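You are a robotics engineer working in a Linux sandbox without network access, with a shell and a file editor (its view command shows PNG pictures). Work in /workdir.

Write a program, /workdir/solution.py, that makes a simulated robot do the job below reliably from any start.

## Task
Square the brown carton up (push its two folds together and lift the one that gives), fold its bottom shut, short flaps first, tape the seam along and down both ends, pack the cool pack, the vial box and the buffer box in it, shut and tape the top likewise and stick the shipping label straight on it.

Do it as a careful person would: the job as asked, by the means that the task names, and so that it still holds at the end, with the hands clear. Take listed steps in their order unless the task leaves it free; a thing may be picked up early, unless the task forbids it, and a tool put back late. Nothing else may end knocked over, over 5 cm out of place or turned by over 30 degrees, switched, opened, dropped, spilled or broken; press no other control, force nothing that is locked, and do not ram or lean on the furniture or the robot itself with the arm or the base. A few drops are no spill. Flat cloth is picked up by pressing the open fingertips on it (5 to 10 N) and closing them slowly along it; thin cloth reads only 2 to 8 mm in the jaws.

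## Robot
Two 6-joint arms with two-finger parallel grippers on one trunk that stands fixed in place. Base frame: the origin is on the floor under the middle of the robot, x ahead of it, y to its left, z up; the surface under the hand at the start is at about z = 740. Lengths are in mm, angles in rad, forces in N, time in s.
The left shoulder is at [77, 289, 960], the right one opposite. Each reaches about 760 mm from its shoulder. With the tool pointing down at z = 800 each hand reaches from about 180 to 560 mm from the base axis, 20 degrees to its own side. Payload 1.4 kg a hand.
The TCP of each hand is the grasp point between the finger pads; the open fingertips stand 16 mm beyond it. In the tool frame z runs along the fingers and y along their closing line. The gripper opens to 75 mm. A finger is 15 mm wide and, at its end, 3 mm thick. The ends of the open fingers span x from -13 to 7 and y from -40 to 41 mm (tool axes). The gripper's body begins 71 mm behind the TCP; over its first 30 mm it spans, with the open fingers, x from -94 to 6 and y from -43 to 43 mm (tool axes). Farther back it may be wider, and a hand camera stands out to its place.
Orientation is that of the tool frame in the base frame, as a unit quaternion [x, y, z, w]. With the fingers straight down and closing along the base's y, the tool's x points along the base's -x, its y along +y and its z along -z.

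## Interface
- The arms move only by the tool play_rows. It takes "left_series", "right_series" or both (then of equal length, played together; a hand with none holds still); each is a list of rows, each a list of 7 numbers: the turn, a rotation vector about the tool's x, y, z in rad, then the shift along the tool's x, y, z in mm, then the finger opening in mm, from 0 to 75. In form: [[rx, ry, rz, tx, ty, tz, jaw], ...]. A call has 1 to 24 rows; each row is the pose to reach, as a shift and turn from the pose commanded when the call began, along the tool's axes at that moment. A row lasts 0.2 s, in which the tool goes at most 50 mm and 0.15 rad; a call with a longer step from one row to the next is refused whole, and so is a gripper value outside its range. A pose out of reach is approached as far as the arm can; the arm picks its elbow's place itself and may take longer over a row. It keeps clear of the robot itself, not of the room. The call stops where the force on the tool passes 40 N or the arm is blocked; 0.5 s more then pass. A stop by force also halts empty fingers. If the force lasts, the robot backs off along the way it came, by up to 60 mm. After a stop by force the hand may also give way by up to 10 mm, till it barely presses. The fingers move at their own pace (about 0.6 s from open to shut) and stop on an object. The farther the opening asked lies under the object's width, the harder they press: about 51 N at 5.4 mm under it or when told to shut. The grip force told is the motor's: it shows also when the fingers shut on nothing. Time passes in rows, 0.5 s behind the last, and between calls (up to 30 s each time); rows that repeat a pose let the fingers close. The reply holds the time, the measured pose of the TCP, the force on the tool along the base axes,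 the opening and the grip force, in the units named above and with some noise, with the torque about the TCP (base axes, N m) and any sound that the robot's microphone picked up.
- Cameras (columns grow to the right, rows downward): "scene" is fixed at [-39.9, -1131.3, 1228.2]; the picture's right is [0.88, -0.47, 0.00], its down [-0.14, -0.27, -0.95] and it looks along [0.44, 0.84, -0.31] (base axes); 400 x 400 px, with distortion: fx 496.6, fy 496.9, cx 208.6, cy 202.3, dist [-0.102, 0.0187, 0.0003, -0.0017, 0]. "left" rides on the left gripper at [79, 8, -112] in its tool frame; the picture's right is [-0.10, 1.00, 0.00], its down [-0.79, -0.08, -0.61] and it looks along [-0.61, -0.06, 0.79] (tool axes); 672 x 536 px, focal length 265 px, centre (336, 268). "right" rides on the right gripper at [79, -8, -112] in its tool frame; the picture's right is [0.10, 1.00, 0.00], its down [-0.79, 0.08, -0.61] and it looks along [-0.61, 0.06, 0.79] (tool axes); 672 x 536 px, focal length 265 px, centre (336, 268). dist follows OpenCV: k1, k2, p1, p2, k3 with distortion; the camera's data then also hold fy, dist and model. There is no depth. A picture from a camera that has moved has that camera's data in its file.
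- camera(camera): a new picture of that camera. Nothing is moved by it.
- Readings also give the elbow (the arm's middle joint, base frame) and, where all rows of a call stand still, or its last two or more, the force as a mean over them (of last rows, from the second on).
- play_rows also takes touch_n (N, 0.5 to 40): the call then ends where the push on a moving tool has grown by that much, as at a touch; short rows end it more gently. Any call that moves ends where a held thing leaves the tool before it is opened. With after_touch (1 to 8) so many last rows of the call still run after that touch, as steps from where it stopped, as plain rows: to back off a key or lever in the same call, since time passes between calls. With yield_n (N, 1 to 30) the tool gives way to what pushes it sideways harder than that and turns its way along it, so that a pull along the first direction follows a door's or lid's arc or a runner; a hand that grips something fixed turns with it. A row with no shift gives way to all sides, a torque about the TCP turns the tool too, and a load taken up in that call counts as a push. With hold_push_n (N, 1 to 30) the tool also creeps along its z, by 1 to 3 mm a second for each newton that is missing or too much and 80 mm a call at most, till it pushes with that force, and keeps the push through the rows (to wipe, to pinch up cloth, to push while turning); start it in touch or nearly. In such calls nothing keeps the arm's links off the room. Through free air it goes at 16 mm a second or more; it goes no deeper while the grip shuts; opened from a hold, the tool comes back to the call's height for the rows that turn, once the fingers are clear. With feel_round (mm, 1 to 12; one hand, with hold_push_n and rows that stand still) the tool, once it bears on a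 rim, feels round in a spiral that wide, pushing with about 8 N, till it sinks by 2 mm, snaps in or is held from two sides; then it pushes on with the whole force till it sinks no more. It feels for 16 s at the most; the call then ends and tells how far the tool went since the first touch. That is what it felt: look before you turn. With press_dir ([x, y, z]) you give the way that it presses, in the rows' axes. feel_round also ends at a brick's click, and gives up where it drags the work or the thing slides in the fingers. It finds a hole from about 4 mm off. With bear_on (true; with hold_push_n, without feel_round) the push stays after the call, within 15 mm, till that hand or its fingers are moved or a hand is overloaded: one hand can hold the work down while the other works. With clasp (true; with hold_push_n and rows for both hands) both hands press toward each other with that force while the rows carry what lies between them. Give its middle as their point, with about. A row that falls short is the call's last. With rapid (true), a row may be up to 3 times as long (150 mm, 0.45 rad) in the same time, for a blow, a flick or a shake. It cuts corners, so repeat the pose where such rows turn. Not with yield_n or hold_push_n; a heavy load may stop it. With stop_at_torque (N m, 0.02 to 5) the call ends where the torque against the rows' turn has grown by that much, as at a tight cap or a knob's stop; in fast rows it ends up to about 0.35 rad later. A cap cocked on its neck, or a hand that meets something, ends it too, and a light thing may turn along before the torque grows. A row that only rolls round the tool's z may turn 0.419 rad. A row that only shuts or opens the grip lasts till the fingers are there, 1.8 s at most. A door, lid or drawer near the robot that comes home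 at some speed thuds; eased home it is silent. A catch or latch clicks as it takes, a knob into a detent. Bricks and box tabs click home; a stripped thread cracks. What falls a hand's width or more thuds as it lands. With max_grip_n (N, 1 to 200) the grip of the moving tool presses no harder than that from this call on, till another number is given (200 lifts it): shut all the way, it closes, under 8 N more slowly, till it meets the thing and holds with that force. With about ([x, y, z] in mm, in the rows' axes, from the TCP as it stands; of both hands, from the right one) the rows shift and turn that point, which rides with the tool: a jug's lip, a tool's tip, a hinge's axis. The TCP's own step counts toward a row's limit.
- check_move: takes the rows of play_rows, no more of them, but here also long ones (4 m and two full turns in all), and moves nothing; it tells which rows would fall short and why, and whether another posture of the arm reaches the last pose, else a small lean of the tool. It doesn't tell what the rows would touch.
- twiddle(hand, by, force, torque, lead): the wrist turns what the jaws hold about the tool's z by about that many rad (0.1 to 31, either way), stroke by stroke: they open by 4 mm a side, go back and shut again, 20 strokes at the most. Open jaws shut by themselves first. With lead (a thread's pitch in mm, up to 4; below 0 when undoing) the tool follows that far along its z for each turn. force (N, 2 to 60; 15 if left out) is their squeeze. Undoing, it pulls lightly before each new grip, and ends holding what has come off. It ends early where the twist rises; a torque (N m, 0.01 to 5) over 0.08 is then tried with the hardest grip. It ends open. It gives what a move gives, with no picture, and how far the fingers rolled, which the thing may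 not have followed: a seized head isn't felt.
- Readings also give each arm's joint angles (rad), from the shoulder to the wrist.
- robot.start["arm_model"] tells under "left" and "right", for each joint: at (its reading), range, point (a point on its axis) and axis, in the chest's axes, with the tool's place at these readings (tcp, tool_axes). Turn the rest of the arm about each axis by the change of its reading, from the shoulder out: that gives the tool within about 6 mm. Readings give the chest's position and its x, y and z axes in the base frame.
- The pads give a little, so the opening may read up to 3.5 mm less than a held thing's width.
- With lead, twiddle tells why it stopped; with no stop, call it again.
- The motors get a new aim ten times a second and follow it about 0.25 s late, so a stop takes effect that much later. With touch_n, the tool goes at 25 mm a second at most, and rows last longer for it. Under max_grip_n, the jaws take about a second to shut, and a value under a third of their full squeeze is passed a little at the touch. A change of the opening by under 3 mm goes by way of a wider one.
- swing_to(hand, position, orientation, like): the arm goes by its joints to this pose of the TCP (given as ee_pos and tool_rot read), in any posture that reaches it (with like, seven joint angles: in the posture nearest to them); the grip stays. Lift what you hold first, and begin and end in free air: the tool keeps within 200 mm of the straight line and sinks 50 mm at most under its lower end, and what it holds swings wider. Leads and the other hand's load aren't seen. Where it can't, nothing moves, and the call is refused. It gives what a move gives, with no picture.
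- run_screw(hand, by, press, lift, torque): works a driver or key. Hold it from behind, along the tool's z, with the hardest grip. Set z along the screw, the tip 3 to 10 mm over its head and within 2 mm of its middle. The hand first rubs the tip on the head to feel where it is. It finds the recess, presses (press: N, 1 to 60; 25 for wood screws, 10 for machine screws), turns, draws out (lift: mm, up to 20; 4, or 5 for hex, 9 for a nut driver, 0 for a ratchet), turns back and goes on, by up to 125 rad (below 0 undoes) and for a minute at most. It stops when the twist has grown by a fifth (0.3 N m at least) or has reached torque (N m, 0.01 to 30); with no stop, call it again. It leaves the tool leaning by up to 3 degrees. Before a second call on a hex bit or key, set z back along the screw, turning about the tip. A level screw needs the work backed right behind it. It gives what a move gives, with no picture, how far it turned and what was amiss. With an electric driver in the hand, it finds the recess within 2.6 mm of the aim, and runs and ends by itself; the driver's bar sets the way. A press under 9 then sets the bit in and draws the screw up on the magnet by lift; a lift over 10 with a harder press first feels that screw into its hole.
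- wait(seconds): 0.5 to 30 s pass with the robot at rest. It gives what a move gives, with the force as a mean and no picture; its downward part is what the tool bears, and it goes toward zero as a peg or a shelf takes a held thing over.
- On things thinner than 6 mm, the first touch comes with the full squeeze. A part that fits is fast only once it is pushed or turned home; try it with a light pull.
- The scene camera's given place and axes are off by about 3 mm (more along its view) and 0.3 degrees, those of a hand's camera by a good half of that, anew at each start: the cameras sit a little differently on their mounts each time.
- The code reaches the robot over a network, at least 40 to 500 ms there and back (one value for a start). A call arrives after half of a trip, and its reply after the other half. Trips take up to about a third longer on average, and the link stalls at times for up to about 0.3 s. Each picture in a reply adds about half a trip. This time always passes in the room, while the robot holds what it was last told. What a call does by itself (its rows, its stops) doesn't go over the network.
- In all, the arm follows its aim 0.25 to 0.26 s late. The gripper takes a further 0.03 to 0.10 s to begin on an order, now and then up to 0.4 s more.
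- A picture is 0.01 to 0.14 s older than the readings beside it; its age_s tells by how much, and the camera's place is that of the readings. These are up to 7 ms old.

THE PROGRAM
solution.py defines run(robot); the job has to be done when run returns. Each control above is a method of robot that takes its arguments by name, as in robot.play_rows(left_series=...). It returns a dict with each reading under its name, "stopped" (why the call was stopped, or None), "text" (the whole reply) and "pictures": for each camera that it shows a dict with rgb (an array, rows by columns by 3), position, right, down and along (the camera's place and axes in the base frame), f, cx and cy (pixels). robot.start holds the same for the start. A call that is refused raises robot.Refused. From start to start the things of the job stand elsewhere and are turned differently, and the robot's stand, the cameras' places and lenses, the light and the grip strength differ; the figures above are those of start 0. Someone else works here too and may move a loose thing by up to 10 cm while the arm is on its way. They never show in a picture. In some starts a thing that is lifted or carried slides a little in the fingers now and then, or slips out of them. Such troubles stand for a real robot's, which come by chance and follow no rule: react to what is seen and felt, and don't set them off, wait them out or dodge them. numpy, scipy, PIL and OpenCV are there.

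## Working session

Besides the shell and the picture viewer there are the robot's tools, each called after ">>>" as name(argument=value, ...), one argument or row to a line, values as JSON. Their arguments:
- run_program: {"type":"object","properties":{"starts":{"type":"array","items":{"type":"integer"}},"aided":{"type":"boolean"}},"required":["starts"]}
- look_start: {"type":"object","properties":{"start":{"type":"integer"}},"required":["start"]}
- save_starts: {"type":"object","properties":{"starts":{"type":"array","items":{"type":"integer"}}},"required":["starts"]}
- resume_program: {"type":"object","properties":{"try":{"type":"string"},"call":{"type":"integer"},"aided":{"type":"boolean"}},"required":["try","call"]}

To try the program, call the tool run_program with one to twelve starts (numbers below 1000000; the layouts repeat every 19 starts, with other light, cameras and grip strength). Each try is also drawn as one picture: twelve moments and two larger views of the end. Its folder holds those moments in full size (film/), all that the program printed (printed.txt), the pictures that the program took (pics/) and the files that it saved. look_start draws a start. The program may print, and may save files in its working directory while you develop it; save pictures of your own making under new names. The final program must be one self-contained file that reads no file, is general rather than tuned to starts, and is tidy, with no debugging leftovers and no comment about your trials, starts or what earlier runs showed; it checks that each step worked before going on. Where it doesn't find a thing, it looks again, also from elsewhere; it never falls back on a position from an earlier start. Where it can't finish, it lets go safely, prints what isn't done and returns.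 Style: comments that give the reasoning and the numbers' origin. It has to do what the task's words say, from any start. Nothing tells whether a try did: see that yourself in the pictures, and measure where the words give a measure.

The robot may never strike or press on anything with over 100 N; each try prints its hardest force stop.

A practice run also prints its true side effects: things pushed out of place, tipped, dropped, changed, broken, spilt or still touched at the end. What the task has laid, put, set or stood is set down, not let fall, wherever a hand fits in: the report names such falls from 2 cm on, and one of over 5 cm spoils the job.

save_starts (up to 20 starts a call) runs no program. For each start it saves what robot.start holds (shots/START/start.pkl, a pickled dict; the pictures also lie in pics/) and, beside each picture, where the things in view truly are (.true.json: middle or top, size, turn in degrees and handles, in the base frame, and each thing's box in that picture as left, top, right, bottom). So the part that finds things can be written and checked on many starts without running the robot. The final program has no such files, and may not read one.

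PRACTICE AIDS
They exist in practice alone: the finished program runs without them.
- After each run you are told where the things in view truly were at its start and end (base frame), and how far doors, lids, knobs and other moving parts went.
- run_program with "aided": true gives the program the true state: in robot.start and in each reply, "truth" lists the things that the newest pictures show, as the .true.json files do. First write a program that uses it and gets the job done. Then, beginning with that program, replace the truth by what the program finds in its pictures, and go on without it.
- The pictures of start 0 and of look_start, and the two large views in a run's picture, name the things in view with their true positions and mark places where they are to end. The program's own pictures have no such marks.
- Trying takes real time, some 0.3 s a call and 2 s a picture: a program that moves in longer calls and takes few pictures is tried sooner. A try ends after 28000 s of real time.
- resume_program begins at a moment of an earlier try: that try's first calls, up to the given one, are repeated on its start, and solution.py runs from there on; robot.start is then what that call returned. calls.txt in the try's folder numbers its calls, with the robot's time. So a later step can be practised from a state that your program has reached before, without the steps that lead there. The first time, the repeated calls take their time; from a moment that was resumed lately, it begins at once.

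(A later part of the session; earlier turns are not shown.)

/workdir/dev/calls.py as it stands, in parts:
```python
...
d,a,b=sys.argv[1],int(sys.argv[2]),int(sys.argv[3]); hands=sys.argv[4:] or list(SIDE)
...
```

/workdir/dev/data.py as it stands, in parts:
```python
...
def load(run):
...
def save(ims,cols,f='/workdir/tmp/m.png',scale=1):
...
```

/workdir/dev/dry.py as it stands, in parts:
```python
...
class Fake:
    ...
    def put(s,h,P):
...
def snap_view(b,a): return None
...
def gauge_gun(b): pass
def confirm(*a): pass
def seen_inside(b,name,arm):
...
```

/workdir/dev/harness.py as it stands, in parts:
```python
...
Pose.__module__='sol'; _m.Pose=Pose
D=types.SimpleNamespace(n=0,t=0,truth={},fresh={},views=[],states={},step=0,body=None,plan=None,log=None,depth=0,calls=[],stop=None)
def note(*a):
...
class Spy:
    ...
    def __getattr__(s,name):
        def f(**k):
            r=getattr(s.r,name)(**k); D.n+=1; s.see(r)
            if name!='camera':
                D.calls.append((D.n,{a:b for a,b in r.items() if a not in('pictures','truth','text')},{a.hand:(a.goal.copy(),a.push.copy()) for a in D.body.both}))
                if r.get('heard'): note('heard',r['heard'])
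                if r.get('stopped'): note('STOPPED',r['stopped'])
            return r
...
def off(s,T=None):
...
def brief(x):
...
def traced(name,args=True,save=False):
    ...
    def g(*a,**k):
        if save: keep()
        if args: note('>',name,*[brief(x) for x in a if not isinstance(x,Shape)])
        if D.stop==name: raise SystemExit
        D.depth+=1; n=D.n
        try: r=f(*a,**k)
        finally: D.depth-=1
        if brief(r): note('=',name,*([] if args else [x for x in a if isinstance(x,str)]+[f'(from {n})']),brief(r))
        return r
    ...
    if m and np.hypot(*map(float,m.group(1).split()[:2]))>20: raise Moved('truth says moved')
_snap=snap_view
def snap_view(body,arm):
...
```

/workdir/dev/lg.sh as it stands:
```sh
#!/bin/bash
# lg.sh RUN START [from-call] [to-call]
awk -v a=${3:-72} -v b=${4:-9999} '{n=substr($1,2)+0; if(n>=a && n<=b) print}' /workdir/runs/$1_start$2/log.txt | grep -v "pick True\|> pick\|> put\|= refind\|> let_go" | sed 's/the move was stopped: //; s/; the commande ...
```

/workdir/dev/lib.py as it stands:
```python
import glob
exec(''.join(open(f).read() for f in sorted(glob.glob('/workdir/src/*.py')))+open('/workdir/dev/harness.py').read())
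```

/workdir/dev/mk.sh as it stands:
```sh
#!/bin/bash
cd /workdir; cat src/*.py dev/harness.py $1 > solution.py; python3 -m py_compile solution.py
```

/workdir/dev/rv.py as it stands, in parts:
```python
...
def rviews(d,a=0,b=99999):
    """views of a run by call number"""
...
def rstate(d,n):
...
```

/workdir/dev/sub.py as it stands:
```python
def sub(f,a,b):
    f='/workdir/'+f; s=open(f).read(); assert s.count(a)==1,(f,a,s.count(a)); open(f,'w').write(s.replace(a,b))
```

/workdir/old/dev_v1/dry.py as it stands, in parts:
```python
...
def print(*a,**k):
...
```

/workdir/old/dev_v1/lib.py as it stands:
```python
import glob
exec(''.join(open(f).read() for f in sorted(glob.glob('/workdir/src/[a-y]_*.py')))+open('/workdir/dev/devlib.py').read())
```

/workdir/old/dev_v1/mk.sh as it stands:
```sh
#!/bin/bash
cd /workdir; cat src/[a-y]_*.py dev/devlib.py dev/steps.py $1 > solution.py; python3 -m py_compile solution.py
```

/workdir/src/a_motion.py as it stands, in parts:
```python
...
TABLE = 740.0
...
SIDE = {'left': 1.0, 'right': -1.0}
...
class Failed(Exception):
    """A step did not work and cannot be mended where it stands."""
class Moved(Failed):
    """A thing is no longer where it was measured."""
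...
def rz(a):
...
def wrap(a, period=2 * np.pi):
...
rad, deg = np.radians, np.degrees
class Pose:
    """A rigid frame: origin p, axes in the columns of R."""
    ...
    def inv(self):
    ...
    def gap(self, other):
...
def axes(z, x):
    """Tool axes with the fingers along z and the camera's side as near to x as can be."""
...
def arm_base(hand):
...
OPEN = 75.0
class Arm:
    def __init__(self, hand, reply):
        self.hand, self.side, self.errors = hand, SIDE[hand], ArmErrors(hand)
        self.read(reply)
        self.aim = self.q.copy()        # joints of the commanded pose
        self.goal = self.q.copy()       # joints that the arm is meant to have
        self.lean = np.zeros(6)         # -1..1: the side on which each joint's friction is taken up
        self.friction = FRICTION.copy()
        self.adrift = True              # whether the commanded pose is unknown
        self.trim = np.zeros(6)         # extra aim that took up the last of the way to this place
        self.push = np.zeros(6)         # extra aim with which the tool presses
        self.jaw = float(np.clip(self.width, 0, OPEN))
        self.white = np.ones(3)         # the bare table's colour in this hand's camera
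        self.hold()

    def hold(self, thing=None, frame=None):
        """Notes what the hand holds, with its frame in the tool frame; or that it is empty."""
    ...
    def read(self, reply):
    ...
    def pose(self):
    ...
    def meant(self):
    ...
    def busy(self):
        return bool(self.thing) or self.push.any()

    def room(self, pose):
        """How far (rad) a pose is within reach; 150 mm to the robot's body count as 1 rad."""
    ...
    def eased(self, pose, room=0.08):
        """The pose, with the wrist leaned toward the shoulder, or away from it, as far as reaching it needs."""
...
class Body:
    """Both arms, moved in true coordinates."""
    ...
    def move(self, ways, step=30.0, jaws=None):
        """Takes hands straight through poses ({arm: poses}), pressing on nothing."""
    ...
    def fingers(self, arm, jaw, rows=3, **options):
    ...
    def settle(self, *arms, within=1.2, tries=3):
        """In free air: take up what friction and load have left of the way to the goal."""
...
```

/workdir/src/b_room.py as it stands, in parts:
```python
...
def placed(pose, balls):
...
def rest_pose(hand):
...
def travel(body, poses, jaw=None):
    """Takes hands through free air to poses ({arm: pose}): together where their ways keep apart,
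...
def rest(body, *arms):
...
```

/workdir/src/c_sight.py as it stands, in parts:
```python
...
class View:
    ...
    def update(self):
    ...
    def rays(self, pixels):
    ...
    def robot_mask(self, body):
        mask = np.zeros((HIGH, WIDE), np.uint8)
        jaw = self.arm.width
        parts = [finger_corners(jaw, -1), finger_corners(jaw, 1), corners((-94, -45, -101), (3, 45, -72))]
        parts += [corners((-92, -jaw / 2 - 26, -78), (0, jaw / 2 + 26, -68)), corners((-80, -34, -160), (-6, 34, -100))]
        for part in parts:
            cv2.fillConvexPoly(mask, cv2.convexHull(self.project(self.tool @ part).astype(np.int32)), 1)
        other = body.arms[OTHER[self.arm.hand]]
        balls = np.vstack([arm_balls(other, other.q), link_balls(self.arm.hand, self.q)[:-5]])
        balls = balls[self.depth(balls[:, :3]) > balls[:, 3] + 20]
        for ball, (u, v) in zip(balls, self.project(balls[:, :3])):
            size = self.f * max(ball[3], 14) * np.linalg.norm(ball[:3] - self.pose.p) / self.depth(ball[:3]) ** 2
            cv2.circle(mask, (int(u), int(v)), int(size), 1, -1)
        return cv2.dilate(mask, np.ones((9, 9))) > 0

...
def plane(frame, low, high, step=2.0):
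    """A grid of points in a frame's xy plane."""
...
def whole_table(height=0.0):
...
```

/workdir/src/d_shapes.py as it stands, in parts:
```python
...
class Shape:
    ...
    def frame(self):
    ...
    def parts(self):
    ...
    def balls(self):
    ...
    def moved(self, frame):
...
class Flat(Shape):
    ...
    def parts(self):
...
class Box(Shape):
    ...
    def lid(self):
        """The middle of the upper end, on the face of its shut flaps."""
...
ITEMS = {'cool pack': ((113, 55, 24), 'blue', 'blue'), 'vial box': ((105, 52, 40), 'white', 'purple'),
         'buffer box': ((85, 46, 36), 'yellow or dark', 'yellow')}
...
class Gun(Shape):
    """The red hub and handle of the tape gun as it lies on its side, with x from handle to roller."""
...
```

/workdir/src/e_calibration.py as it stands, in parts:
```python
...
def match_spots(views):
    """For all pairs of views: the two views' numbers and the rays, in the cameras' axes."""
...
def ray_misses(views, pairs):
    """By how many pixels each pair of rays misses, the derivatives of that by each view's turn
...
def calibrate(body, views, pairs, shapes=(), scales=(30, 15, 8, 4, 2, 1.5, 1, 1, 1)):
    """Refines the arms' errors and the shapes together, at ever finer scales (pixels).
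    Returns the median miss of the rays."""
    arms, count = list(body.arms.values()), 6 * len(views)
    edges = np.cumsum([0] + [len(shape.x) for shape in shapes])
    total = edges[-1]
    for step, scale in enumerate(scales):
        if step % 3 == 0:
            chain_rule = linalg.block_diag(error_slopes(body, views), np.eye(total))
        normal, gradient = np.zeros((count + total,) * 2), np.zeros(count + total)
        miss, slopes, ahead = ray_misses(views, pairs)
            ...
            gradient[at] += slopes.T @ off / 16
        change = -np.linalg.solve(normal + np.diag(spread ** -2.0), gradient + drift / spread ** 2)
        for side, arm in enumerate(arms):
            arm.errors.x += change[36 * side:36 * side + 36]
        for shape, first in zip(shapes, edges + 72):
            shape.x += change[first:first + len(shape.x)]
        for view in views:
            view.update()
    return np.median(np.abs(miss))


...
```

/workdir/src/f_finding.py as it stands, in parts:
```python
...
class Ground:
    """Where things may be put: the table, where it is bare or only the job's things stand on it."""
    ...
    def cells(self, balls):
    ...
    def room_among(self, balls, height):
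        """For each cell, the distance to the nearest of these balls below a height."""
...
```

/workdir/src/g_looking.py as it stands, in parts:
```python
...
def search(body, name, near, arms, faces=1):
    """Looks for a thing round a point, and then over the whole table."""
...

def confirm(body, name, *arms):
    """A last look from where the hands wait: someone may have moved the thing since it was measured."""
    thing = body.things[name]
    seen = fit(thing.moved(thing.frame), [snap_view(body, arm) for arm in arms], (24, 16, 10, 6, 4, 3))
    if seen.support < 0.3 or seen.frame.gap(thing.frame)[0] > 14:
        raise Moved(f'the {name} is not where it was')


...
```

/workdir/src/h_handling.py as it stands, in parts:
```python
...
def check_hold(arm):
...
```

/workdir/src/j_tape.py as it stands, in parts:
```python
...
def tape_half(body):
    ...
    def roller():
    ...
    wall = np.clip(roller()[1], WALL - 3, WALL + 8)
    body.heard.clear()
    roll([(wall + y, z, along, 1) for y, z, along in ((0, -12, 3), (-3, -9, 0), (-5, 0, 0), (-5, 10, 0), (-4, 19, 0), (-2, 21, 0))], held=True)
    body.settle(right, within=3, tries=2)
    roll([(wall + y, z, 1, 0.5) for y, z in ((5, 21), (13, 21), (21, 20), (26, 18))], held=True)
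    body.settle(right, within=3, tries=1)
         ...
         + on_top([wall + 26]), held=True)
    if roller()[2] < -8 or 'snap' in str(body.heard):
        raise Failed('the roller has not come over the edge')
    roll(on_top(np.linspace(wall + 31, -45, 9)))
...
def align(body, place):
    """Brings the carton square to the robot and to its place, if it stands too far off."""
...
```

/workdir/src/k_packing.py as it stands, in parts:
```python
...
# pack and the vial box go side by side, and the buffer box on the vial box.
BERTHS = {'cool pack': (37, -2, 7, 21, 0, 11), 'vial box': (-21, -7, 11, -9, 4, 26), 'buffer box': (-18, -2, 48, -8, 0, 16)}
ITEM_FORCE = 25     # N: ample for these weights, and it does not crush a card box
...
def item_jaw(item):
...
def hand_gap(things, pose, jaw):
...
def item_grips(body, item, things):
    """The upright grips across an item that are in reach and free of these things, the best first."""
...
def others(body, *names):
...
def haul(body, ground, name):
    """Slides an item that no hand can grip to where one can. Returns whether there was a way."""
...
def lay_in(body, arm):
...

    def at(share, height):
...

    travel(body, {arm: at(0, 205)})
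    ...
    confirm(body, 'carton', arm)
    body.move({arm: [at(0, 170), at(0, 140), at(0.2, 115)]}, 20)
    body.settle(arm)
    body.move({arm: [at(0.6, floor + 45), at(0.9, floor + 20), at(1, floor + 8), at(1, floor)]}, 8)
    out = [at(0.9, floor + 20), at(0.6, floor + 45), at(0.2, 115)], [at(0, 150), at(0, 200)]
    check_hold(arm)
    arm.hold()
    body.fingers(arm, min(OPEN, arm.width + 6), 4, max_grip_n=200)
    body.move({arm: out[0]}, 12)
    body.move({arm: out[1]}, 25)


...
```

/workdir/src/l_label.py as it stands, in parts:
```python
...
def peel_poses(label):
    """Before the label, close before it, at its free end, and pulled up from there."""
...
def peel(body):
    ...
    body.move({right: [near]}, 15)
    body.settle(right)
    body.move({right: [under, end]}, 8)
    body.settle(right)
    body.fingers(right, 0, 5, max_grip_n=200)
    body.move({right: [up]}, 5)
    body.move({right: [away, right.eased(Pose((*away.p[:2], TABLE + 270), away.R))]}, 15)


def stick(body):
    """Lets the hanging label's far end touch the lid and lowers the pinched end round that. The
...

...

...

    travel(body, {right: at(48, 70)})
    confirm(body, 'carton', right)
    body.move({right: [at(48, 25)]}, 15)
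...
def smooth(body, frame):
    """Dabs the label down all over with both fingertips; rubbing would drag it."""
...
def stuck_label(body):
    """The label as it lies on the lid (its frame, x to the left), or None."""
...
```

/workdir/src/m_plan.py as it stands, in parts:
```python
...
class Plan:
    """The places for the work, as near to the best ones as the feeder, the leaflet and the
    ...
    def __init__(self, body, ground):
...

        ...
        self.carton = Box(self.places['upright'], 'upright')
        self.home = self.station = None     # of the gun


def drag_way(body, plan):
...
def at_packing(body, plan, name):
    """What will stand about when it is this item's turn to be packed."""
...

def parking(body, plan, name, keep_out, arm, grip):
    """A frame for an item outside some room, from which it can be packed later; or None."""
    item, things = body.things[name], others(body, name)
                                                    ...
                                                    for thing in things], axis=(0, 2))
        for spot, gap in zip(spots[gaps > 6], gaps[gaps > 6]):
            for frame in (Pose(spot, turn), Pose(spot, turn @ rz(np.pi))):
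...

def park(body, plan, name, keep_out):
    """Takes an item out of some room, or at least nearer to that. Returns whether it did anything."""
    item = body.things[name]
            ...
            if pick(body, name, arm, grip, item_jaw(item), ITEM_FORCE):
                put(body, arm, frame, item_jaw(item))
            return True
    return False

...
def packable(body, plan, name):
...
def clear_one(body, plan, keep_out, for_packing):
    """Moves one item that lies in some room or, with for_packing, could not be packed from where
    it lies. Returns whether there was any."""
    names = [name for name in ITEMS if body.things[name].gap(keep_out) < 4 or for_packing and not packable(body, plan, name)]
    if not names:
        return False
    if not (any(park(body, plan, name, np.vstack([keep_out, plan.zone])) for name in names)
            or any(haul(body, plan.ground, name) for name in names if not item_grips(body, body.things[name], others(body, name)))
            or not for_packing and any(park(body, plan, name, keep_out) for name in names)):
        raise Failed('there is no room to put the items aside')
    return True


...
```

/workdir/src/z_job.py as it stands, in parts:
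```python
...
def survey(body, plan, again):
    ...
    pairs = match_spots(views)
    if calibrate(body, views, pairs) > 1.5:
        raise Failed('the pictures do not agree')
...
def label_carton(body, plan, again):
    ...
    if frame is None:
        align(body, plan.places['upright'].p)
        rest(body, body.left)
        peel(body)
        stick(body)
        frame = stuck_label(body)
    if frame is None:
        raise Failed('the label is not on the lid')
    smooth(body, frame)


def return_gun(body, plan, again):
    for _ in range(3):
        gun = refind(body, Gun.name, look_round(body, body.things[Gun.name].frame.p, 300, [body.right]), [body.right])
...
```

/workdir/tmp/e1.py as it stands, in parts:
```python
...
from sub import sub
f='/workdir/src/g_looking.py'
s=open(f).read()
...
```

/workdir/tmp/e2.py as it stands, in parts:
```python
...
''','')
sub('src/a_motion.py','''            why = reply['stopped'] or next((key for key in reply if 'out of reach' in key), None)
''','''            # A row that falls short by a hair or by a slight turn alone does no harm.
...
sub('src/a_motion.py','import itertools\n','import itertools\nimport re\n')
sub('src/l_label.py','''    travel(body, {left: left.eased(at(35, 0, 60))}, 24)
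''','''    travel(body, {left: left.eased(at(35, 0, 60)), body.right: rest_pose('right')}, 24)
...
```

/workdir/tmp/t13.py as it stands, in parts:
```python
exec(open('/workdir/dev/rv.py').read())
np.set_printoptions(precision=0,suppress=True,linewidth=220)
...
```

```bash
cd /workdir; cat > tmp/e4.py <<'EOF'
import sys; sys.path.insert(0,'/workdir/dev')
from sub import sub
f='src/k_packing.py'
sub(f,"BERTHS = {'cool pack': (37, -2, 7, 21, 0, 11), 'vial box': (-21, -7, 11, -9, 4, 26), 'buffer box': (-18, -2, 48, -8, 0, 16)}",
"BERTHS = {'cool pack': (41, -2, 7, 21, 0, 11), 'vial box': (-29, -7, 8, -12, 4, 26), 'buffer box': (-26, -2, 47, -10, 0, 16)}")
sub(f,'''    body.move({arm: [at(0, 170), at(0, 140), at(0.2, 115)]}, 20)
    body.settle(arm)
    body.move({arm: [at(0.6, floor + 45), at(0.9, floor + 20), at(1, floor + 8), at(1, floor)]}, 8)
    out = [at(0.9, floor + 20), at(0.6, floor + 45), at(0.2, 115)], [at(0, 150), at(0, 200)]
    check_hold(arm)
    arm.hold()
    body.fingers(arm, min(OPEN, arm.width + 6), 4, max_grip_n=200)
    body.move({arm: out[0]}, 12)
    body.move({arm: out[1]}, 25)
''','''    body.move({arm: [at(0, 170), at(0, 145), at(0.3, 125)]}, 20)
    body.settle(arm)
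    body.move({arm: [at(0.8, floor + 55), at(1, floor + 35), at(1, floor + 8), at(1, floor)]}, 8)
    if (arm.pose.p - arm.meant.p)[2] > 11:      # it has caught on its neighbour's edge: slide it off that
        body.move({arm: [at(1, floor + 12), at(1, floor + 12) + box.frame.R @ (10 * np.sign(x), 0, 0), at(1.1, floor), at(1, floor)]}, 4)
    out = [at(1, floor + 30), at(0.7, floor + 55), at(0.2, 125)], [at(0, 150), at(0, 200)]
    check_hold(arm)
    arm.hold()
    body.fingers(arm, min(OPEN, arm.width + 7), 4, max_grip_n=200)
    body.move({arm: [arm.meant + 6 * Z]})
    if arm.width > arm.jaw + 1.5:       # it has turned and wedged itself between the fingers
        body.fingers(arm, OPEN, 4)
    body.move({arm: out[0]}, 12)
    body.move({arm: out[1]}, 25)
''')
EOF
python3 tmp/e4.py; W=200 dev/lg.sh 075 15 70 400 | head -40; dev/lg.sh 075 13 0 150 | head -20; dev/lg.sh 075 12 70 100
```

```text
#70 t148 places [388. 0. 740.] [378. -85. 740.]@0
#70 t148 carton [ 371.5 -135.8] 20.7° s0.99 | err [-0.5 0.2] -0.3°
#70 t148 tape gun [ 404.2 -589.7] 13.1° s0.94 | err [-2.8 1.3] 0.1°
#70 t148 label [ 566.8 -421.4] 2.2° s0.99 | err [-1.2 -0.4] 0.2°
#70 t148 cool pack [391.4 205.8] 54.8° s0.75 | err [4.4 4.8] -0.2°
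#70 t148 vial box [321.1 57.3] 156.4° s0.66 | err [0.1 0.3] -0.6°
#70 t148 buffer box [509.5 124.2] 127.0° s0.78 | err [1.5 0.2] 0.0°
#70 t148 STEP square_up
#100 t240 = pick False
#102 t243 > search buffer box [509.6 124.4 739.5] 3
#108 t258 = search [451.6 66.9] 123.2° s0.87 | err [1.6 0.9] 0.2°
#108 t258 = pick False
#124 t295 > drag [378. -85. 740.]@0
#127 t301 confirm carton s1.00 [-0.6 0. ] 0.1° s0.99 [-0.9 0.1] 0.1° s1.00 [-0.2 -0.1] 0.0° || err [-0.5 0.2] -0.3°
#155 t362 FAILED there is no room to put the items aside clear_one:2493 < make_room:2511 < square_up:2552
#156 t367 > review 
#169 t393 FAILED there is no room to put the items aside clear_one:2493 < make_room:2511 < square_up:2552
#170 t399 > review 
#183 t426 FAILED there is no room to put the items aside clear_one:2493 < make_room:2511 < square_up:2552
#184 t432 STEP return_gun
#212 t482 end real 699 cpu 73 rss 297
#0 t0 STEP survey
#70 t128 FAILED the pictures do not agree survey:2533
#140 t274 places [388. 0. 740.] [378. -85. 740.]@0
#140 t274 carton [486. -39.7] -2.8° s0.89 | err [-1. 1.3] 0.2°
#140 t274 tape gun [ 483.6 -408. ] 8.2° s0.97 | err [-2.4 2. ] 0.2°
#140 t274 label [ 694. -348.8] -33.0° s0.99 | err [-3. 1.2] -0.0°
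#140 t274 cool pack [509.3 308.4] 38.3° s0.61 | err [5.3 3.4] 0.3°
#140 t274 vial box [404.1 157.6] 45.2° s0.62 | err [1.1 2.6] 0.2°
#140 t274 buffer box [ 674.9 -151.8] 74.8° s0.94 | err [-1.1 1.2] -0.2°
#140 t274 STEP square_up
#140 t274 > drag [378. -85. 740.]@0
#143 t309 confirm carton s0.99 [-0.5 -0.4] 0.1° s0.99 [ 0.1 -0.2] 0.2° s0.99 [-0.7 -0.4] 0.0° || err [-1. 1.3] 0.2°
#70 t139 places [388. 0. 740.] [378. -85. 740.]@0
#70 t139 carton [354.1 -96.6] 3.4° s0.99 | err [-0.9 -1.6] -0.6°
#70 t139 tape gun [ 452.1 -548.2] 6.2° s0.99 | err [-4.9 -1.2] -0.8°
#70 t139 label [ 631.3 -397.8] -11.1° s0.98 | err [-3.7 -2.8] -0.1°
#70 t139 cool pack [418.2 135.2] 15.8° s0.86 | err [7.2 0.2] -0.2°
#70 t139 vial box [535.5 121.3] 82.2° s0.82 | err [ 1.5 -1.7] -0.8°
#70 t139 buffer box [376.1 248.4] 162.1° s0.92 | err [2.1 0.4] 0.1°
#70 t139 STEP square_up
#80 t183 FAILED a hand does not get to its place settle:460 < pick:1518 < park:2434 < <genexpr>:2490 < clear_one:2490 < make_room:2506 < square_up:2552
#84 t191 > review 
#97 t217 > search cool pack [417.8 135.8 738. ] 3
```

```bash
cd /workdir; awk '{n=substr($1,2)+0; if(n>=70 && n<=112) print}' runs/075_start12/log.txt | tail -n +8 | cut -c1-150; python3 dev/calls.py 075_start12 72 81 left | cut -c1-70; cat > tmp/t14.py <<'EOF'
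exec(open('/workdir/dev/rv.py').read())
def rplan(d,s):
    plan=Plan.__new__(Plan); vars(plan).update(s['plan']); plan.ground=Ground.__new__(Ground); plan.ground.grid=whole_table()
    room,plan.zone=pickle.load(open(f'/workdir/runs/{d}/plan.pkl','rb')); plan.ground.room=room.astype(np.float32); return plan
def chart(b,plan,extra=()):
    im=np.dstack([np.uint8(plan.ground.room>0)*120]*3)
    def dots(balls,c):
        for p,r in zip(plan.ground.cells(balls),balls[:,3]): cv2.circle(im,(int(p[1]),int(p[0])),int(r/2),c,1)
    dots(plan.zone,(200,80,80))
    for k,t in b.things.items(): dots(placed(t.frame,t.balls()) if isinstance(t,Shape) else t.balls(),(0,255,0) if k in ITEMS else (255,255,0))
    for e in extra: dots(e,(0,200,255))
    return cv2.resize(im[::-1,::-1],None,fx=1.6,fy=1.6)
if __name__=='__main__':
    d='075_start15'; b,s=rstate(d,156); plan=rplan(d,s)
    for k in ITEMS: print(k,b.things[k].frame.p,deg(b.things[k].x[2]),b.things[k].gap(plan.zone),packable(b,plan,k),len(item_grips(b,b.things[k],others(b,k))))
    save([chart(b,plan)],1)
EOF
python3 tmp/t14.py
```

```text
#70 t139  STEP square_up
#70 t139  > pick  cool pack left [ 0.  0. 27.]@180 75.0 25
#72 t173    = refind cool pack (from 72) [417.8 135.8] 15.8° s0.95 | err [6.8 0.8] -0.2°
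#80 t183  FAILED a hand does not get to its place settle:460 < pick:1518 < park:2434 < <genexpr>:2490 < clear_one:2490 < make_room:2506 < square_up:25
#80 t183  > let_go 
#84 t191  > review 
#97 t217    = refind carton (from 97) [354.5 -95.8] 3.3° s1.00 | err [-0.5 -0.8] -0.7°
#97 t217    = refind tape gun (from 97) [ 452.7 -548.1] 6.6° s0.96 | err [-4.3 -1.1] -0.4°
#97 t217    = refind label (from 97) [ 630.1 -397.2] -11.2° s0.86 | err [-4.9 -2.2] -0.2°
#97 t217      > search  cool pack [417.8 135.8 738. ]  3
#101 t224      = search [378.9  69.1] 13.2° s0.59 | err [ 5.9 -2.9] -0.8°
#101 t224    = refind cool pack (from 97) [378.9  69.1] 13.2° s0.59 | err [ 5.9 -2.9] -0.8°
#101 t224    = refind vial box (from 101) [536.4 120.1] 81.1° s0.55 | err [ 2.4 -2.9] -1.9°
#101 t224    = refind buffer box (from 101) [376.9 248.6] 162.1° s0.73 | err [2.9 0.6] 0.1°
#101 t224  > pick  cool pack left [ 0.  0. 27.]@180 75.0 25
#103 t228    = refind cool pack (from 103) [378.5  72.5] 13.3° s0.84 | err [5.5 0.5] -0.7°
#110 t240  = pick True
#110 t240  > put  left [502. 280. 740.]@-45 75.0
#73 t174.3 | l [417. 133. 816.] w74.8 g0 F[0. 0. 2.] q[ 377  752 1452 
#74 t175.6 | l [414. 138. 811.] w74.8 g0 F[ 4. -2. -1.] q[ 367  747 14
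#75 t176.8 | l [418. 136. 818.] w74.8 g0 F[-3.  1. -2.] q[ 368  744 14
#76 t178.0 | l [419. 134. 817.] w74.8 g0 F[0. 0. 1.] q[ 370  745 1461 
#77 t179.8 | l [417. 135. 778.] w74.6 g0 F[-1.  2.  8.] q[ 368  812 15
#78 t181.1 | l [417. 135. 778.] w74.6 g0 F[-2.  3. 12.] q[ 368  813 15
#79 t182.3 | l [417. 135. 777.] w74.6 g0 F[-0.  3. 16.] q[ 367  813 15
#80 t183.4 | l [417. 135. 779.] w75.3 g0 F[-0.  1.  1.] q[ 365  810 15
#81 t184.8 | l [418. 135. 812.] w75.3 g0 F[ 1.  0. -2.] q[ 363  754 14
cool pack [391.4 205.8 737.9] 54.79949038383763 -7.064860957787005 False 2
vial box [562. 244. 740.] -90.00000000000001 35.79756545569012 True 2
buffer box [298. 256. 740.] 90.0 28.613735124365093 True 2
```

View /workdir/tmp/m.png

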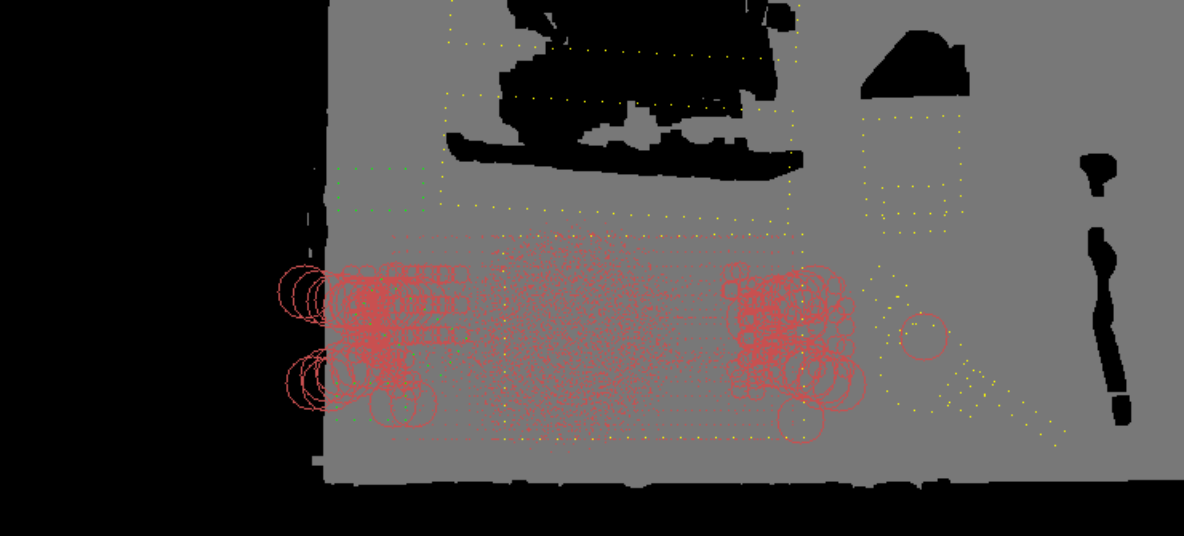

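```bash
cd /workdir; cat > tmp/t15.py <<'EOF'
__name__='x'; exec(open('/workdir/tmp/t14.py').read())
d='075_start15'; b,s=rstate(d,156); plan=rplan(d,s); name='cool pack'
item,things=b.things[name],others(b,name)
g=item.gaps(plan.zone); print(plan.zone[np.argsort(g)[:3]],np.sort(g)[:3])
for arm,grip in item_grips(b,item,things):
    ground, spots = plan.ground, plane(Pose((0, 0, TABLE)), (190, -560), (590, 560), 12).reshape(-1, 3)
    spots = spots[np.hypot(*(spots - arm_base(arm.hand))[:, :2].T) < 530]
    room = np.minimum(2 * ground.room, ground.room_among(plan.zone, item.size[2] + 10))
    for t in (0,45,90,135):
        turn=rz(rad(t))
        balls = placed(Pose(R=turn), item.balls()) + np.c_[spots, np.zeros(len(spots))][:, None]
        gaps = np.min([ground.gaps(balls, room)] + [thing.gaps(balls.reshape(-1, 4)).reshape(len(spots), -1) - 12 * isinstance(thing, Item) for thing in things], axis=(0, 2))
        k=np.argsort(-gaps)[:4]
        print(arm.hand,t,[(spots[i][:2].tolist(),round(gaps[i],1),round(hand_gap(things,Pose(spots[i],turn)@grip,75)),len(item_grips(b,item.moved(Pose(spots[i],turn)),at_packing(b,plan,name)))) for i in k])
    break
for k in ITEMS:
  for f in (item.frame,):
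    print(k,[round(hand_gap([t],f@Pose((0,0,27),rz(u)@axes(-Z,X)),75)) for u in(0,np.pi) for t in (b.things[k],plan.carton)])
EOF
python3 tmp/t15.py; grep -h "confirm" runs/075_*/log.txt | python3 -c "
import sys,re,numpy as np
R=[]
for l in sys.stdin:
    m=re.search(r'confirm (\w+(?: \w+)?) s([\d.]+) \[\s*(\S+)\s+(\S+?)\s*\] (\S+)°',l)
    R.append((float(m[2]),np.hypot(float(m[3]),float(m[4]))))
    if R[-1][0]<0.55 or R[-1][1]>7: print(re.sub(' +',' ',l.strip())[:170])
R=np.array(R); print(len(R),np.percentile(R,(1,10,50,90,99),axis=0))"
```

```text
[[360.2 157.4 745.    0. ]
 [360.2 157.4 745.    0. ]
 [372.  159.5 757.1   1. ]] [-7.1 -7.1 -5.8]
left 0 [([454.0, 280.0], np.float64(4.0), 33, 1), ([454.0, 268.0], np.float64(2.0), 33, 1), ([430.0, 256.0], np.float64(2.0), 48, 1), ([430.0, 268.0], np.float64(2.0), 48, 1)]
left 45 [([394.0, 544.0], np.float64(0.0), 187, 1), ([406.0, 16.0], np.float64(0.0), -2, 0), ([406.0, 4.0], np.float64(0.0), -2, 0), ([406.0, -8.0], np.float64(0.0), -2, 0)]
left 90 [([226.0, 232.0], np.float64(4.0), 0, 0), ([226.0, 220.0], np.float64(4.0), 0, 0), ([226.0, 244.0], np.float64(4.0), 0, 0), ([370.0, 232.0], np.float64(2.0), 0, 0)]
left 135 [([394.0, 520.0], np.float64(0.0), 178, 2), ([406.0, -8.0], np.float64(0.0), -2, 0), ([406.0, -20.0], np.float64(0.0), -2, 0), ([406.0, -32.0], np.float64(0.0), -2, 0)]
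cool pack [9, -43, 9, -27]
vial box [95, -43, 60, -27]
buffer box [14, -43, 25, -27]
#499 t1140 confirm carton s0.84 [ 0.2 30.9] -0.2° || err [-0.3 4. -0.2] -0.4
#552 t1112 confirm carton s0.89 [ 3.7 -21.5] -0.2° s0.75 [ 4.7 -22. ] -0.0° s0.90 [ 3.5 -20.8] -0.3° || err [-3.4 19.1 0.7] 0.5°
169 [[ 0.724       0.068     ]
 [ 0.818       0.31622777]
 [ 0.91        1.11803399]
 [ 0.99        3.40734375]
 [ 1.         11.26729391]]
```

```bash
cd /workdir; cat > tmp/t16.py <<'EOF'
exec(open('/workdir/dev/rv.py').read())
np.set_printoptions(precision=1,suppress=True,linewidth=220)
def lv(d,a,b_):
    V=list(rviews(d,a,b_).values()); b=Body.__new__(Body); b.arms={h:next(v.arm for v in V if v.arm.hand==h) for h in SIDE}; b.both=tuple(b.arms.values())
    for v in V: v.arm=b.arms[v.arm.hand]
    for a in b.both: a.errors.x=np.zeros(36)
    for v in V: v.update()
    return b,V
for d in sys.argv[1:]:
    b,V=lv(d,0,70); P=match_spots(V)
    r=calibrate(b,V,P); m=np.abs(ray_misses(V,P)[0]); print(d,len(V),len(P),'median %.2f'%r,'<1: %.2f (%d)'%((m<1).mean(),(m<1).sum()),np.percentile(m,(20,40,60,80)))
    print(' per view',np.array([np.median(m[(P[:,0]==i)|(P[:,1]==i)]) if ((P[:,0]==i)|(P[:,1]==i)).any() else -1 for i in range(len(V))]))
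    for k in range(2):
        r=calibrate(b,V,P); m=np.abs(ray_misses(V,P)[0]); print('  again %.2f'%r,(m<1).sum())
EOF
python3 tmp/t16.py 075_start13 075_start12
```

```text
Traceback (most recent call last):
  File "/workdir/tmp/t16.py", line 11, in <module>
    r=calibrate(b,V,P); m=np.abs(ray_misses(V,P)[0]); print(d,len(V),len(P),'median %.2f'%r,'<1: %.2f (%d)'%((m<1).mean(),(m<1).sum()),np.percentile(m,(20,40,60,80)))
  File "<string>", line 1185, in calibrate
  File "<string>", line 1201, in home_offset
  File "<string>", line 290, in tool
  File "<string>", line 287, in weight
  File "<string>", line 282, in burden
AttributeError: 'Arm' object has no attribute 'thing'
```

```bash
cd /workdir; sed -i 's/for a in b.both: a.errors.x=np.zeros(36)/for a in b.both: a.errors.x=np.zeros(36); a.hold()/' tmp/t16.py; python3 tmp/t16.py 075_start13 075_start12 075_start9
```

```text
075_start13 32 9722 median 5.90 <1: 0.42 (4103) [ 0.2  0.8 21.9 73.1]
 per view [ 3.1 13.7 14.5 35.4  8.3  1.2 41.6 28.8 34.2 47.7  5.2  0.5  0.8 31.1 12.3  0.8  0.9 23.8 22.8 24.3 39.7 32.8  0.4  0.4 18.9 54.9  0.8  0.5  6.   0.8  0.6  2. ]
  again 5.89 4100
  again 5.89 4099
075_start12 32 15426 median 0.63 <1: 0.54 (8337) [ 0.1  0.3  4.6 48.8]
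 per view [ 0.5  0.3 21.6  0.5  0.4  0.6  0.8  0.5 28.4  0.6  0.6 18.2 37.5 39.2 59.7  0.6  0.4  0.7  1.1 44.1 29.  11.4  0.3  0.3 10.2 61.1  0.3  0.4  1.1  0.4  0.4  0.4]
  again 0.63 8337
  again 0.63 8337
075_start9 32 9942 median 0.92 <1: 0.51 (5030) [ 0.1  0.4 10.5 60.8]
 per view [ 1.3  2.7 22.4  0.8  0.5  0.6  0.4  0.5 52.7  1.1  0.6  0.6 44.6 39.3 36.8 40.6  0.3  1.9  7.  52.1  1.2  0.5  0.6  0.9  7.3 21.7  0.3  0.3 13.1  0.5  1.5  0.5]
  again 0.92 5031
  again 0.92 5031
```

```bash
cd /workdir; cat > tmp/e5.py <<'EOF'
import sys; sys.path.insert(0,'/workdir/dev')
from sub import sub
sub('src/e_calibration.py','''    Returns the median miss of the rays."""''','''    Returns the share of the rays that meet within a pixel; about half of all matches are false."""''')
sub('src/e_calibration.py','return np.median(np.abs(miss))','return np.mean(np.abs(miss) < 1)')
sub('src/z_job.py','calibrate(body, views, pairs) > 1.5','calibrate(body, views, pairs) < 0.2')
sub('src/c_sight.py','''        for part in parts:
            cv2.fillConvexPoly(mask''','''        if isinstance(self.arm.thing, Item):
            parts += [self.arm.grasp @ part for part in self.arm.thing.parts()]
        for part in parts:
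            cv2.fillConvexPoly(mask''')
sub('src/g_looking.py','''def confirm(body, name, *arms):
    """A last look from where the hands wait: someone may have moved the thing since it was measured."""
    thing = body.things[name]
    seen = fit(thing.moved(thing.frame), [snap_view(body, arm) for arm in arms], (24, 16, 10, 6, 4, 3))
    if seen.support < 0.3 or seen.frame.gap(thing.frame)[0] > 14:
        raise Moved(f'the {name} is not where it was')
''','''def stays(body, name, *arms):
    """A last look from where the hands wait: someone may have moved the thing since it was
    measured. Its outline has to be there still, and must not fit clearly better farther off."""
    thing, views = body.things[name], [snap_view(body, arm) for arm in arms]
    near, far = (fit(thing.moved(thing.frame), views, reaches) for reaches in ((8, 6, 4, 3), (24, 16, 10, 6, 4, 3)))
    if far.support > near.support + 0.12 or near.frame.gap(thing.frame)[0] > 12:
        near = far
    return near.support > 0.8 * thing.enough and near.frame.gap(thing.frame)[0] < 12


def confirm(body, name, *arms):
    if not stays(body, name, *arms):
        raise Moved(f'the {name} is not where it was')
''')
sub('src/h_handling.py','''    body.settle(arm)
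    body.move({arm: [pose]}, 12)
    body.settle(arm, tries=2)
    body.fingers(arm, 0, 5, max_grip_n=force)
    if abs(arm.width - thing.width) > 6:
        body.fingers(arm, jaw, max_grip_n=200)
        body.move({arm: [arm.eased(pose + 100 * Z)]})
        return False
''','''    body.settle(arm)
    there = stays(body, name, arm)
    if there:
        body.move({arm: [pose]}, 12)
        there = arm.pose.p[2] < pose.p[2] + 14
    if there:
        body.settle(arm, tries=2)
        body.fingers(arm, 0, 5, max_grip_n=force)
    if not there or abs(arm.width - thing.width) > 6:
        body.fingers(arm, jaw, max_grip_n=200)
        body.move({arm: [arm.eased(pose + 100 * Z)]})
        return False
''')
# parking
f='src/m_plan.py'
sub(f,'def parking(body, plan, name, keep_out, arm, grip):','def parking(body, plan, name, keep_out, margin, arm, grip):')
sub(f,'zip(spots[gaps > 6], gaps[gaps > 6])','zip(spots[gaps > margin], gaps[gaps > margin])')
sub(f,'def park(body, plan, name, keep_out):\n    """Takes an item out of some room, or at least nearer to that.','def park(body, plan, name, keep_out, margin):\n    """Takes an item out of some room by a margin (mm).')
sub(f,'parking(body, plan, name, keep_out, arm, grip)\n','parking(body, plan, name, keep_out, margin, arm, grip)\n')
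sub(f,'''    it lies. Returns whether there was any."""''','''    it lies. Returns whether it did. An item with nowhere to go stays, and may get nudged."""''')
sub(f,'''body.things[name].gap(keep_out) < 4 or for_packing and not packable(body, plan, name)]
    if not names:
        return False
    if not (any(park(body, plan, name, np.vstack([keep_out, plan.zone])) for name in names)
            or any(haul(body, plan.ground, name) for name in names if not item_grips(body, body.things[name], others(body, name)))
            or not for_packing and any(park(body, plan, name, keep_out) for name in names)):
        raise Failed('there is no room to put the items aside')
    return True
''','''body.things[name].gap(keep_out) < 4 - 5 * (name in plan.parked)
             or for_packing and not packable(body, plan, name)]
    both = np.vstack([keep_out, plan.zone])
    return (any(park(body, plan, name, both, 6) for name in names)
            or any(haul(body, plan.ground, name) for name in names if not item_grips(body, body.things[name], others(body, name)))
            or any(park(body, plan, name, room, 1) for room in (both, keep_out) for name in names))
''')
sub(f,'''                put(body, arm, frame, item_jaw(item))
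''','''                put(body, arm, frame, item_jaw(item))
                plan.parked.add(name)
''')
sub(f,'''        self.home = self.station = None     # of the gun
''','''        self.home = self.station = None     # of the gun
        self.parked = set()                 # the items that have been put aside
''')
# label
sub('src/a_motion.py','''        self.white = np.ones(3)         # the bare table's colour in this hand's camera
''','''        self.white = np.ones(3)         # the bare table's colour in this hand's camera
        self.pinching = False           # whether the label hangs from the fingers
''')
sub('src/a_motion.py','return bool(self.thing) or self.push.any()','return bool(self.thing) or self.pinching or self.push.any()')
f='src/l_label.py'
sub(f,'''    body.move({right: [up]}, 5)
''','''    right.pinching = True
    body.move({right: [up]}, 5)
''')
sub(f,'''    body.settle(right)
    body.move({right: [at(48, 8)]''','''    body.settle(right)
    right.pinching = False      # from its first touch on, the label belongs to the lid
    body.move({right: [at(48, 8)]''')
sub(f,'''def stick(body):''','''def unpeel(body):
    """Lays a label that could not be stuck on back on its feeder."""
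    right = body.right
    before, near, under, end, up, away = peel_poses(body.things['label'])
    travel(body, {right: away})
    body.move({right: [up, end + 8 * Z]}, 8)
    right.pinching = False
    body.fingers(right, 26)
    body.move({right: [near, before]}, 8)


def stick(body):''')
sub('src/z_job.py','''        align(body, plan.places['upright'].p)
        rest(body, body.left)
        peel(body)
        stick(body)
        frame = stuck_label(body)
    if frame is None:
        raise Failed('the label is not on the lid')
    smooth(body, frame)


def return_gun(body, plan, again):
''','''        if not body.right.pinching:
            align(body, plan.places['upright'].p)
            peel(body)
        stick(body)
        frame = stuck_label(body)
    if frame:
        smooth(body, frame)
        frame = stuck_label(body)
    if frame is None or abs(wrap(frame.yaw - body.things['carton'].frame.yaw, np.pi / 2)) > rad(8):
        raise Failed('the label does not lie straight on the lid')


def return_gun(body, plan, again):
    if body.right.pinching:
        unpeel(body)
''')
sub(f,'''    travel(body, {right: at(48, 70)})
''','''    travel(body, {right: at(48, 70), left: rest_pose('left')})
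''')
# harness
h='dev/harness.py'
s=open('/workdir/'+h).read()
a,b=s.index('def confirm(body'),s.index('_snap=snap_view')
s=s[:a]+'''_stays=stays; _fit=fit
def stays(body,name,*arms):
    global fit
    t=body.things[name]; o=[]
    def fit(*a,**k):
        s=_fit(*a,**k); o.append('s%.2f %s'%(s.support,(s.frame.p-t.frame.p)[:2])); return s
    try: r=_stays(body,name,*arms)
    finally: fit=_fit
    note('confirm' if r else 'MOVED',name,*o,'||',off(t).split('|')[-1][:26]); return r
_settle=Body.settle
def _set(b,*arms,**k):
    r=b.right
    if r.thing and r.thing.name=='tape gun' and b.left.push.any():
        f=lambda:b.things['carton'].lid.inv()@r.pose@r.grasp@Gun.ROLLER
        p=f(); _settle(b,*arms,**k); note('roller',p,'>',f())
    else: _settle(b,*arms,**k)
Body.settle=_set
'''+s[b:]
s=s.replace("r=getattr(s.r,name)(**k); D.n+=1","if D.n>D.cap: raise SystemExit\n            r=getattr(s.r,name)(**k); D.n+=1").replace("calls=[],stop=None","calls=[],stop=None,cap=1000")
s=s.replace("if brief(r): note(","if isinstance(r,list): note('=',name,*r)\n        elif brief(r): note(")
open('/workdir/'+h,'w').write(s)
s=open('/workdir/dev/dry.py').read()
s=s.replace("def confirm(*a): pass","def stays(*a): return True").replace("s.d=dict(start)","s.d=dict(start,text='')")
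open('/workdir/dev/dry.py','w').write(s)
EOF
python3 tmp/e5.py; sed -n 5,12p dev/dry.py; sed -n 29,75p dev/dry.py | cut -c1-220
```

```text
    class Refused(Exception): pass
    def __init__(s,start):
        s.d={k:v for k,v in start.items() if k not in('pictures','call','truth')}; s.d['stopped']=None; s.start=dict(s.d); s.d['t']=0
        s.P={h:forward(h,np.delete(s.d[h+'_joint angles'],2)) for h in SIDE}; s.low=9
    def put(s,h,P):
        q=inverse(h,P); assert joint_room(q)>-0.01,(h,P.p); s.P[h]=P; s.d[h+'_joint angles']=np.insert(q,2,0).tolist()
        if joint_room(q)<.03: note('tight',h,P.p,'%.3f'%joint_room(q))
    def play_rows(s,**k):
def snap_view(b,a): return None
def nearest(*a): return []
def refind(b,name,*a): return b.things[name]
def measure(b,*g):
    b.things['carton']=box=g[0]; view_box(b,[a for a in b.both if not a.busy]); box.x[2]=wrap(box.x[2],np.pi); return box,[]
def gauge_gun(b): pass
def stays(*a): return True
def seen_inside(b,name,arm):
    box=b.things['carton']; assert look(b,{arm:(box.middle.p,box.frame@(-15,30*arm.side,370))}); return True
tapes=iter([(0,1),(1,0),(1,1)]*2)
def taped_halves(b,v): return next(tapes)
labels=iter([0,1])
def stuck_label(b): box=measure(b,b.things['carton'])[0]; return box.lid@Pose((LABEL_X,0,0),rz(np.pi/2)) if next(labels) else None
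_pft=push_folds_together
def push_folds_together(b,F):
    try: _pft(b,F)
    except Failed as e:
        if 'give' not in str(e): raise
    return LEFT_FOLD
def dump(): pass
def keep(): pass
ims=[]
exec(open('/workdir/tmp/draw.py').read())
for n in map(int,sys.argv[1:]):
    x,S,lf,g=pickle.load(open(f'/workdir/tmp/W_{n}.pkl','rb')); start=pickle.load(open(f'/workdir/runs/{RUNS[n]}_start{n}/log.pkl','rb'))[0]
    for k in ITEMS: S[k]=Item(S[k].frame,k)
    tapes=iter([(0,1),(1,0),(1,1)]*2); labels=iter([0,1]); im=ground_image(g); t0=time.time()
    def survey(b,*a):
        for h in x: b.arms[h].errors.x=x[h].copy()
        b.things={{'flat':'carton','gun':'tape gun'}.get(k,k):s for k,s in S.items()}|{'leaflet':lf or UNSEEN['leaflet']}
        for k,s in b.things.items(): drawthing(im,k,s,1)
        rest(b,*b.both); return Plan(b,g)
    _mr=make_room
    def make_room(b,p):
        _mr(b,p)
        for k,s in b.things.items(): drawthing(im,k,s,3)
        for q in px(p.zone[p.zone[:,2]-p.zone[:,3]<TABLE+45,:3]): im[q[1],q[0]]=(0,160,0)
        if os.environ.get('ROOM'): raise SystemExit
    D.n=0; D.log=open(f'/workdir/tmp/dry_{n}.txt','w'); spy=Spy(Fake(start)); body=D.body=_Body(spy); Body=lambda r:body
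    print(n,end=' ',flush=True)
    try: _run(spy)
    except SystemExit: pass
    make_room=_mr; print('   sim %.0f calls %d cpu %.0f'%(D.t,D.n,time.time()-t0),D.plan.places['stilts'].p); cv2.putText(im,str(n),(5,20),0,.7,(0,0,0),2); ims.append(im)
save(ims,min(3,len(ims)),f=os.environ.get('OUT','/workdir/tmp/m.png'),scale=.75)
```

```bash
cd /workdir; cat > dev/lib.py <<'EOF'
import glob,sys
_s=''.join(open(f).read() for f in sorted(glob.glob('/workdir/src/*.py')))+open('/workdir/dev/harness.py').read()
if 'dry' in sys.argv[0]: _s=_s.replace('roller()[2] < -8','False')
exec(_s)
EOF
sed -i "s/s.d\['stopped'\]=None;/s.d['stopped']=None; s.d['text']='';/; s/labels=iter(\[0,1\])/labels=iter([0,1,1])/; s/tapes=iter(\[(0,1),(1,0),(1,1)\]\*2)/tapes=iter([(0,0),(0,0),(0,1),(0,0),(1,0),(1,1)]*2)/" dev/dry.py; (OUT=tmp/a.png python3 dev/dry.py 0 > tmp/o1.txt 2>&1 & OUT=tmp/b.png python3 dev/dry.py 11 > tmp/o2.txt 2>&1; wait); cat tmp/o1.txt tmp/o2.txt | tail -30; grep -h "tight\|FAILED" tmp/dry_0.txt tmp/dry_11.txt | head
```

```text
0 The carton is packed, taped and labelled.
   sim 1305 calls 559 cpu 55 [388.   0. 740.]
11 The carton is packed, taped and labelled.
   sim 1317 calls 552 cpu 57 [388.   0. 740.]
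```

```bash
cd /workdir; dev/mk.sh; free -m | head -2
```

```text
               total        used        free      shared  buff/cache   available
Mem:            3987         370        3318          13         531        3617
```

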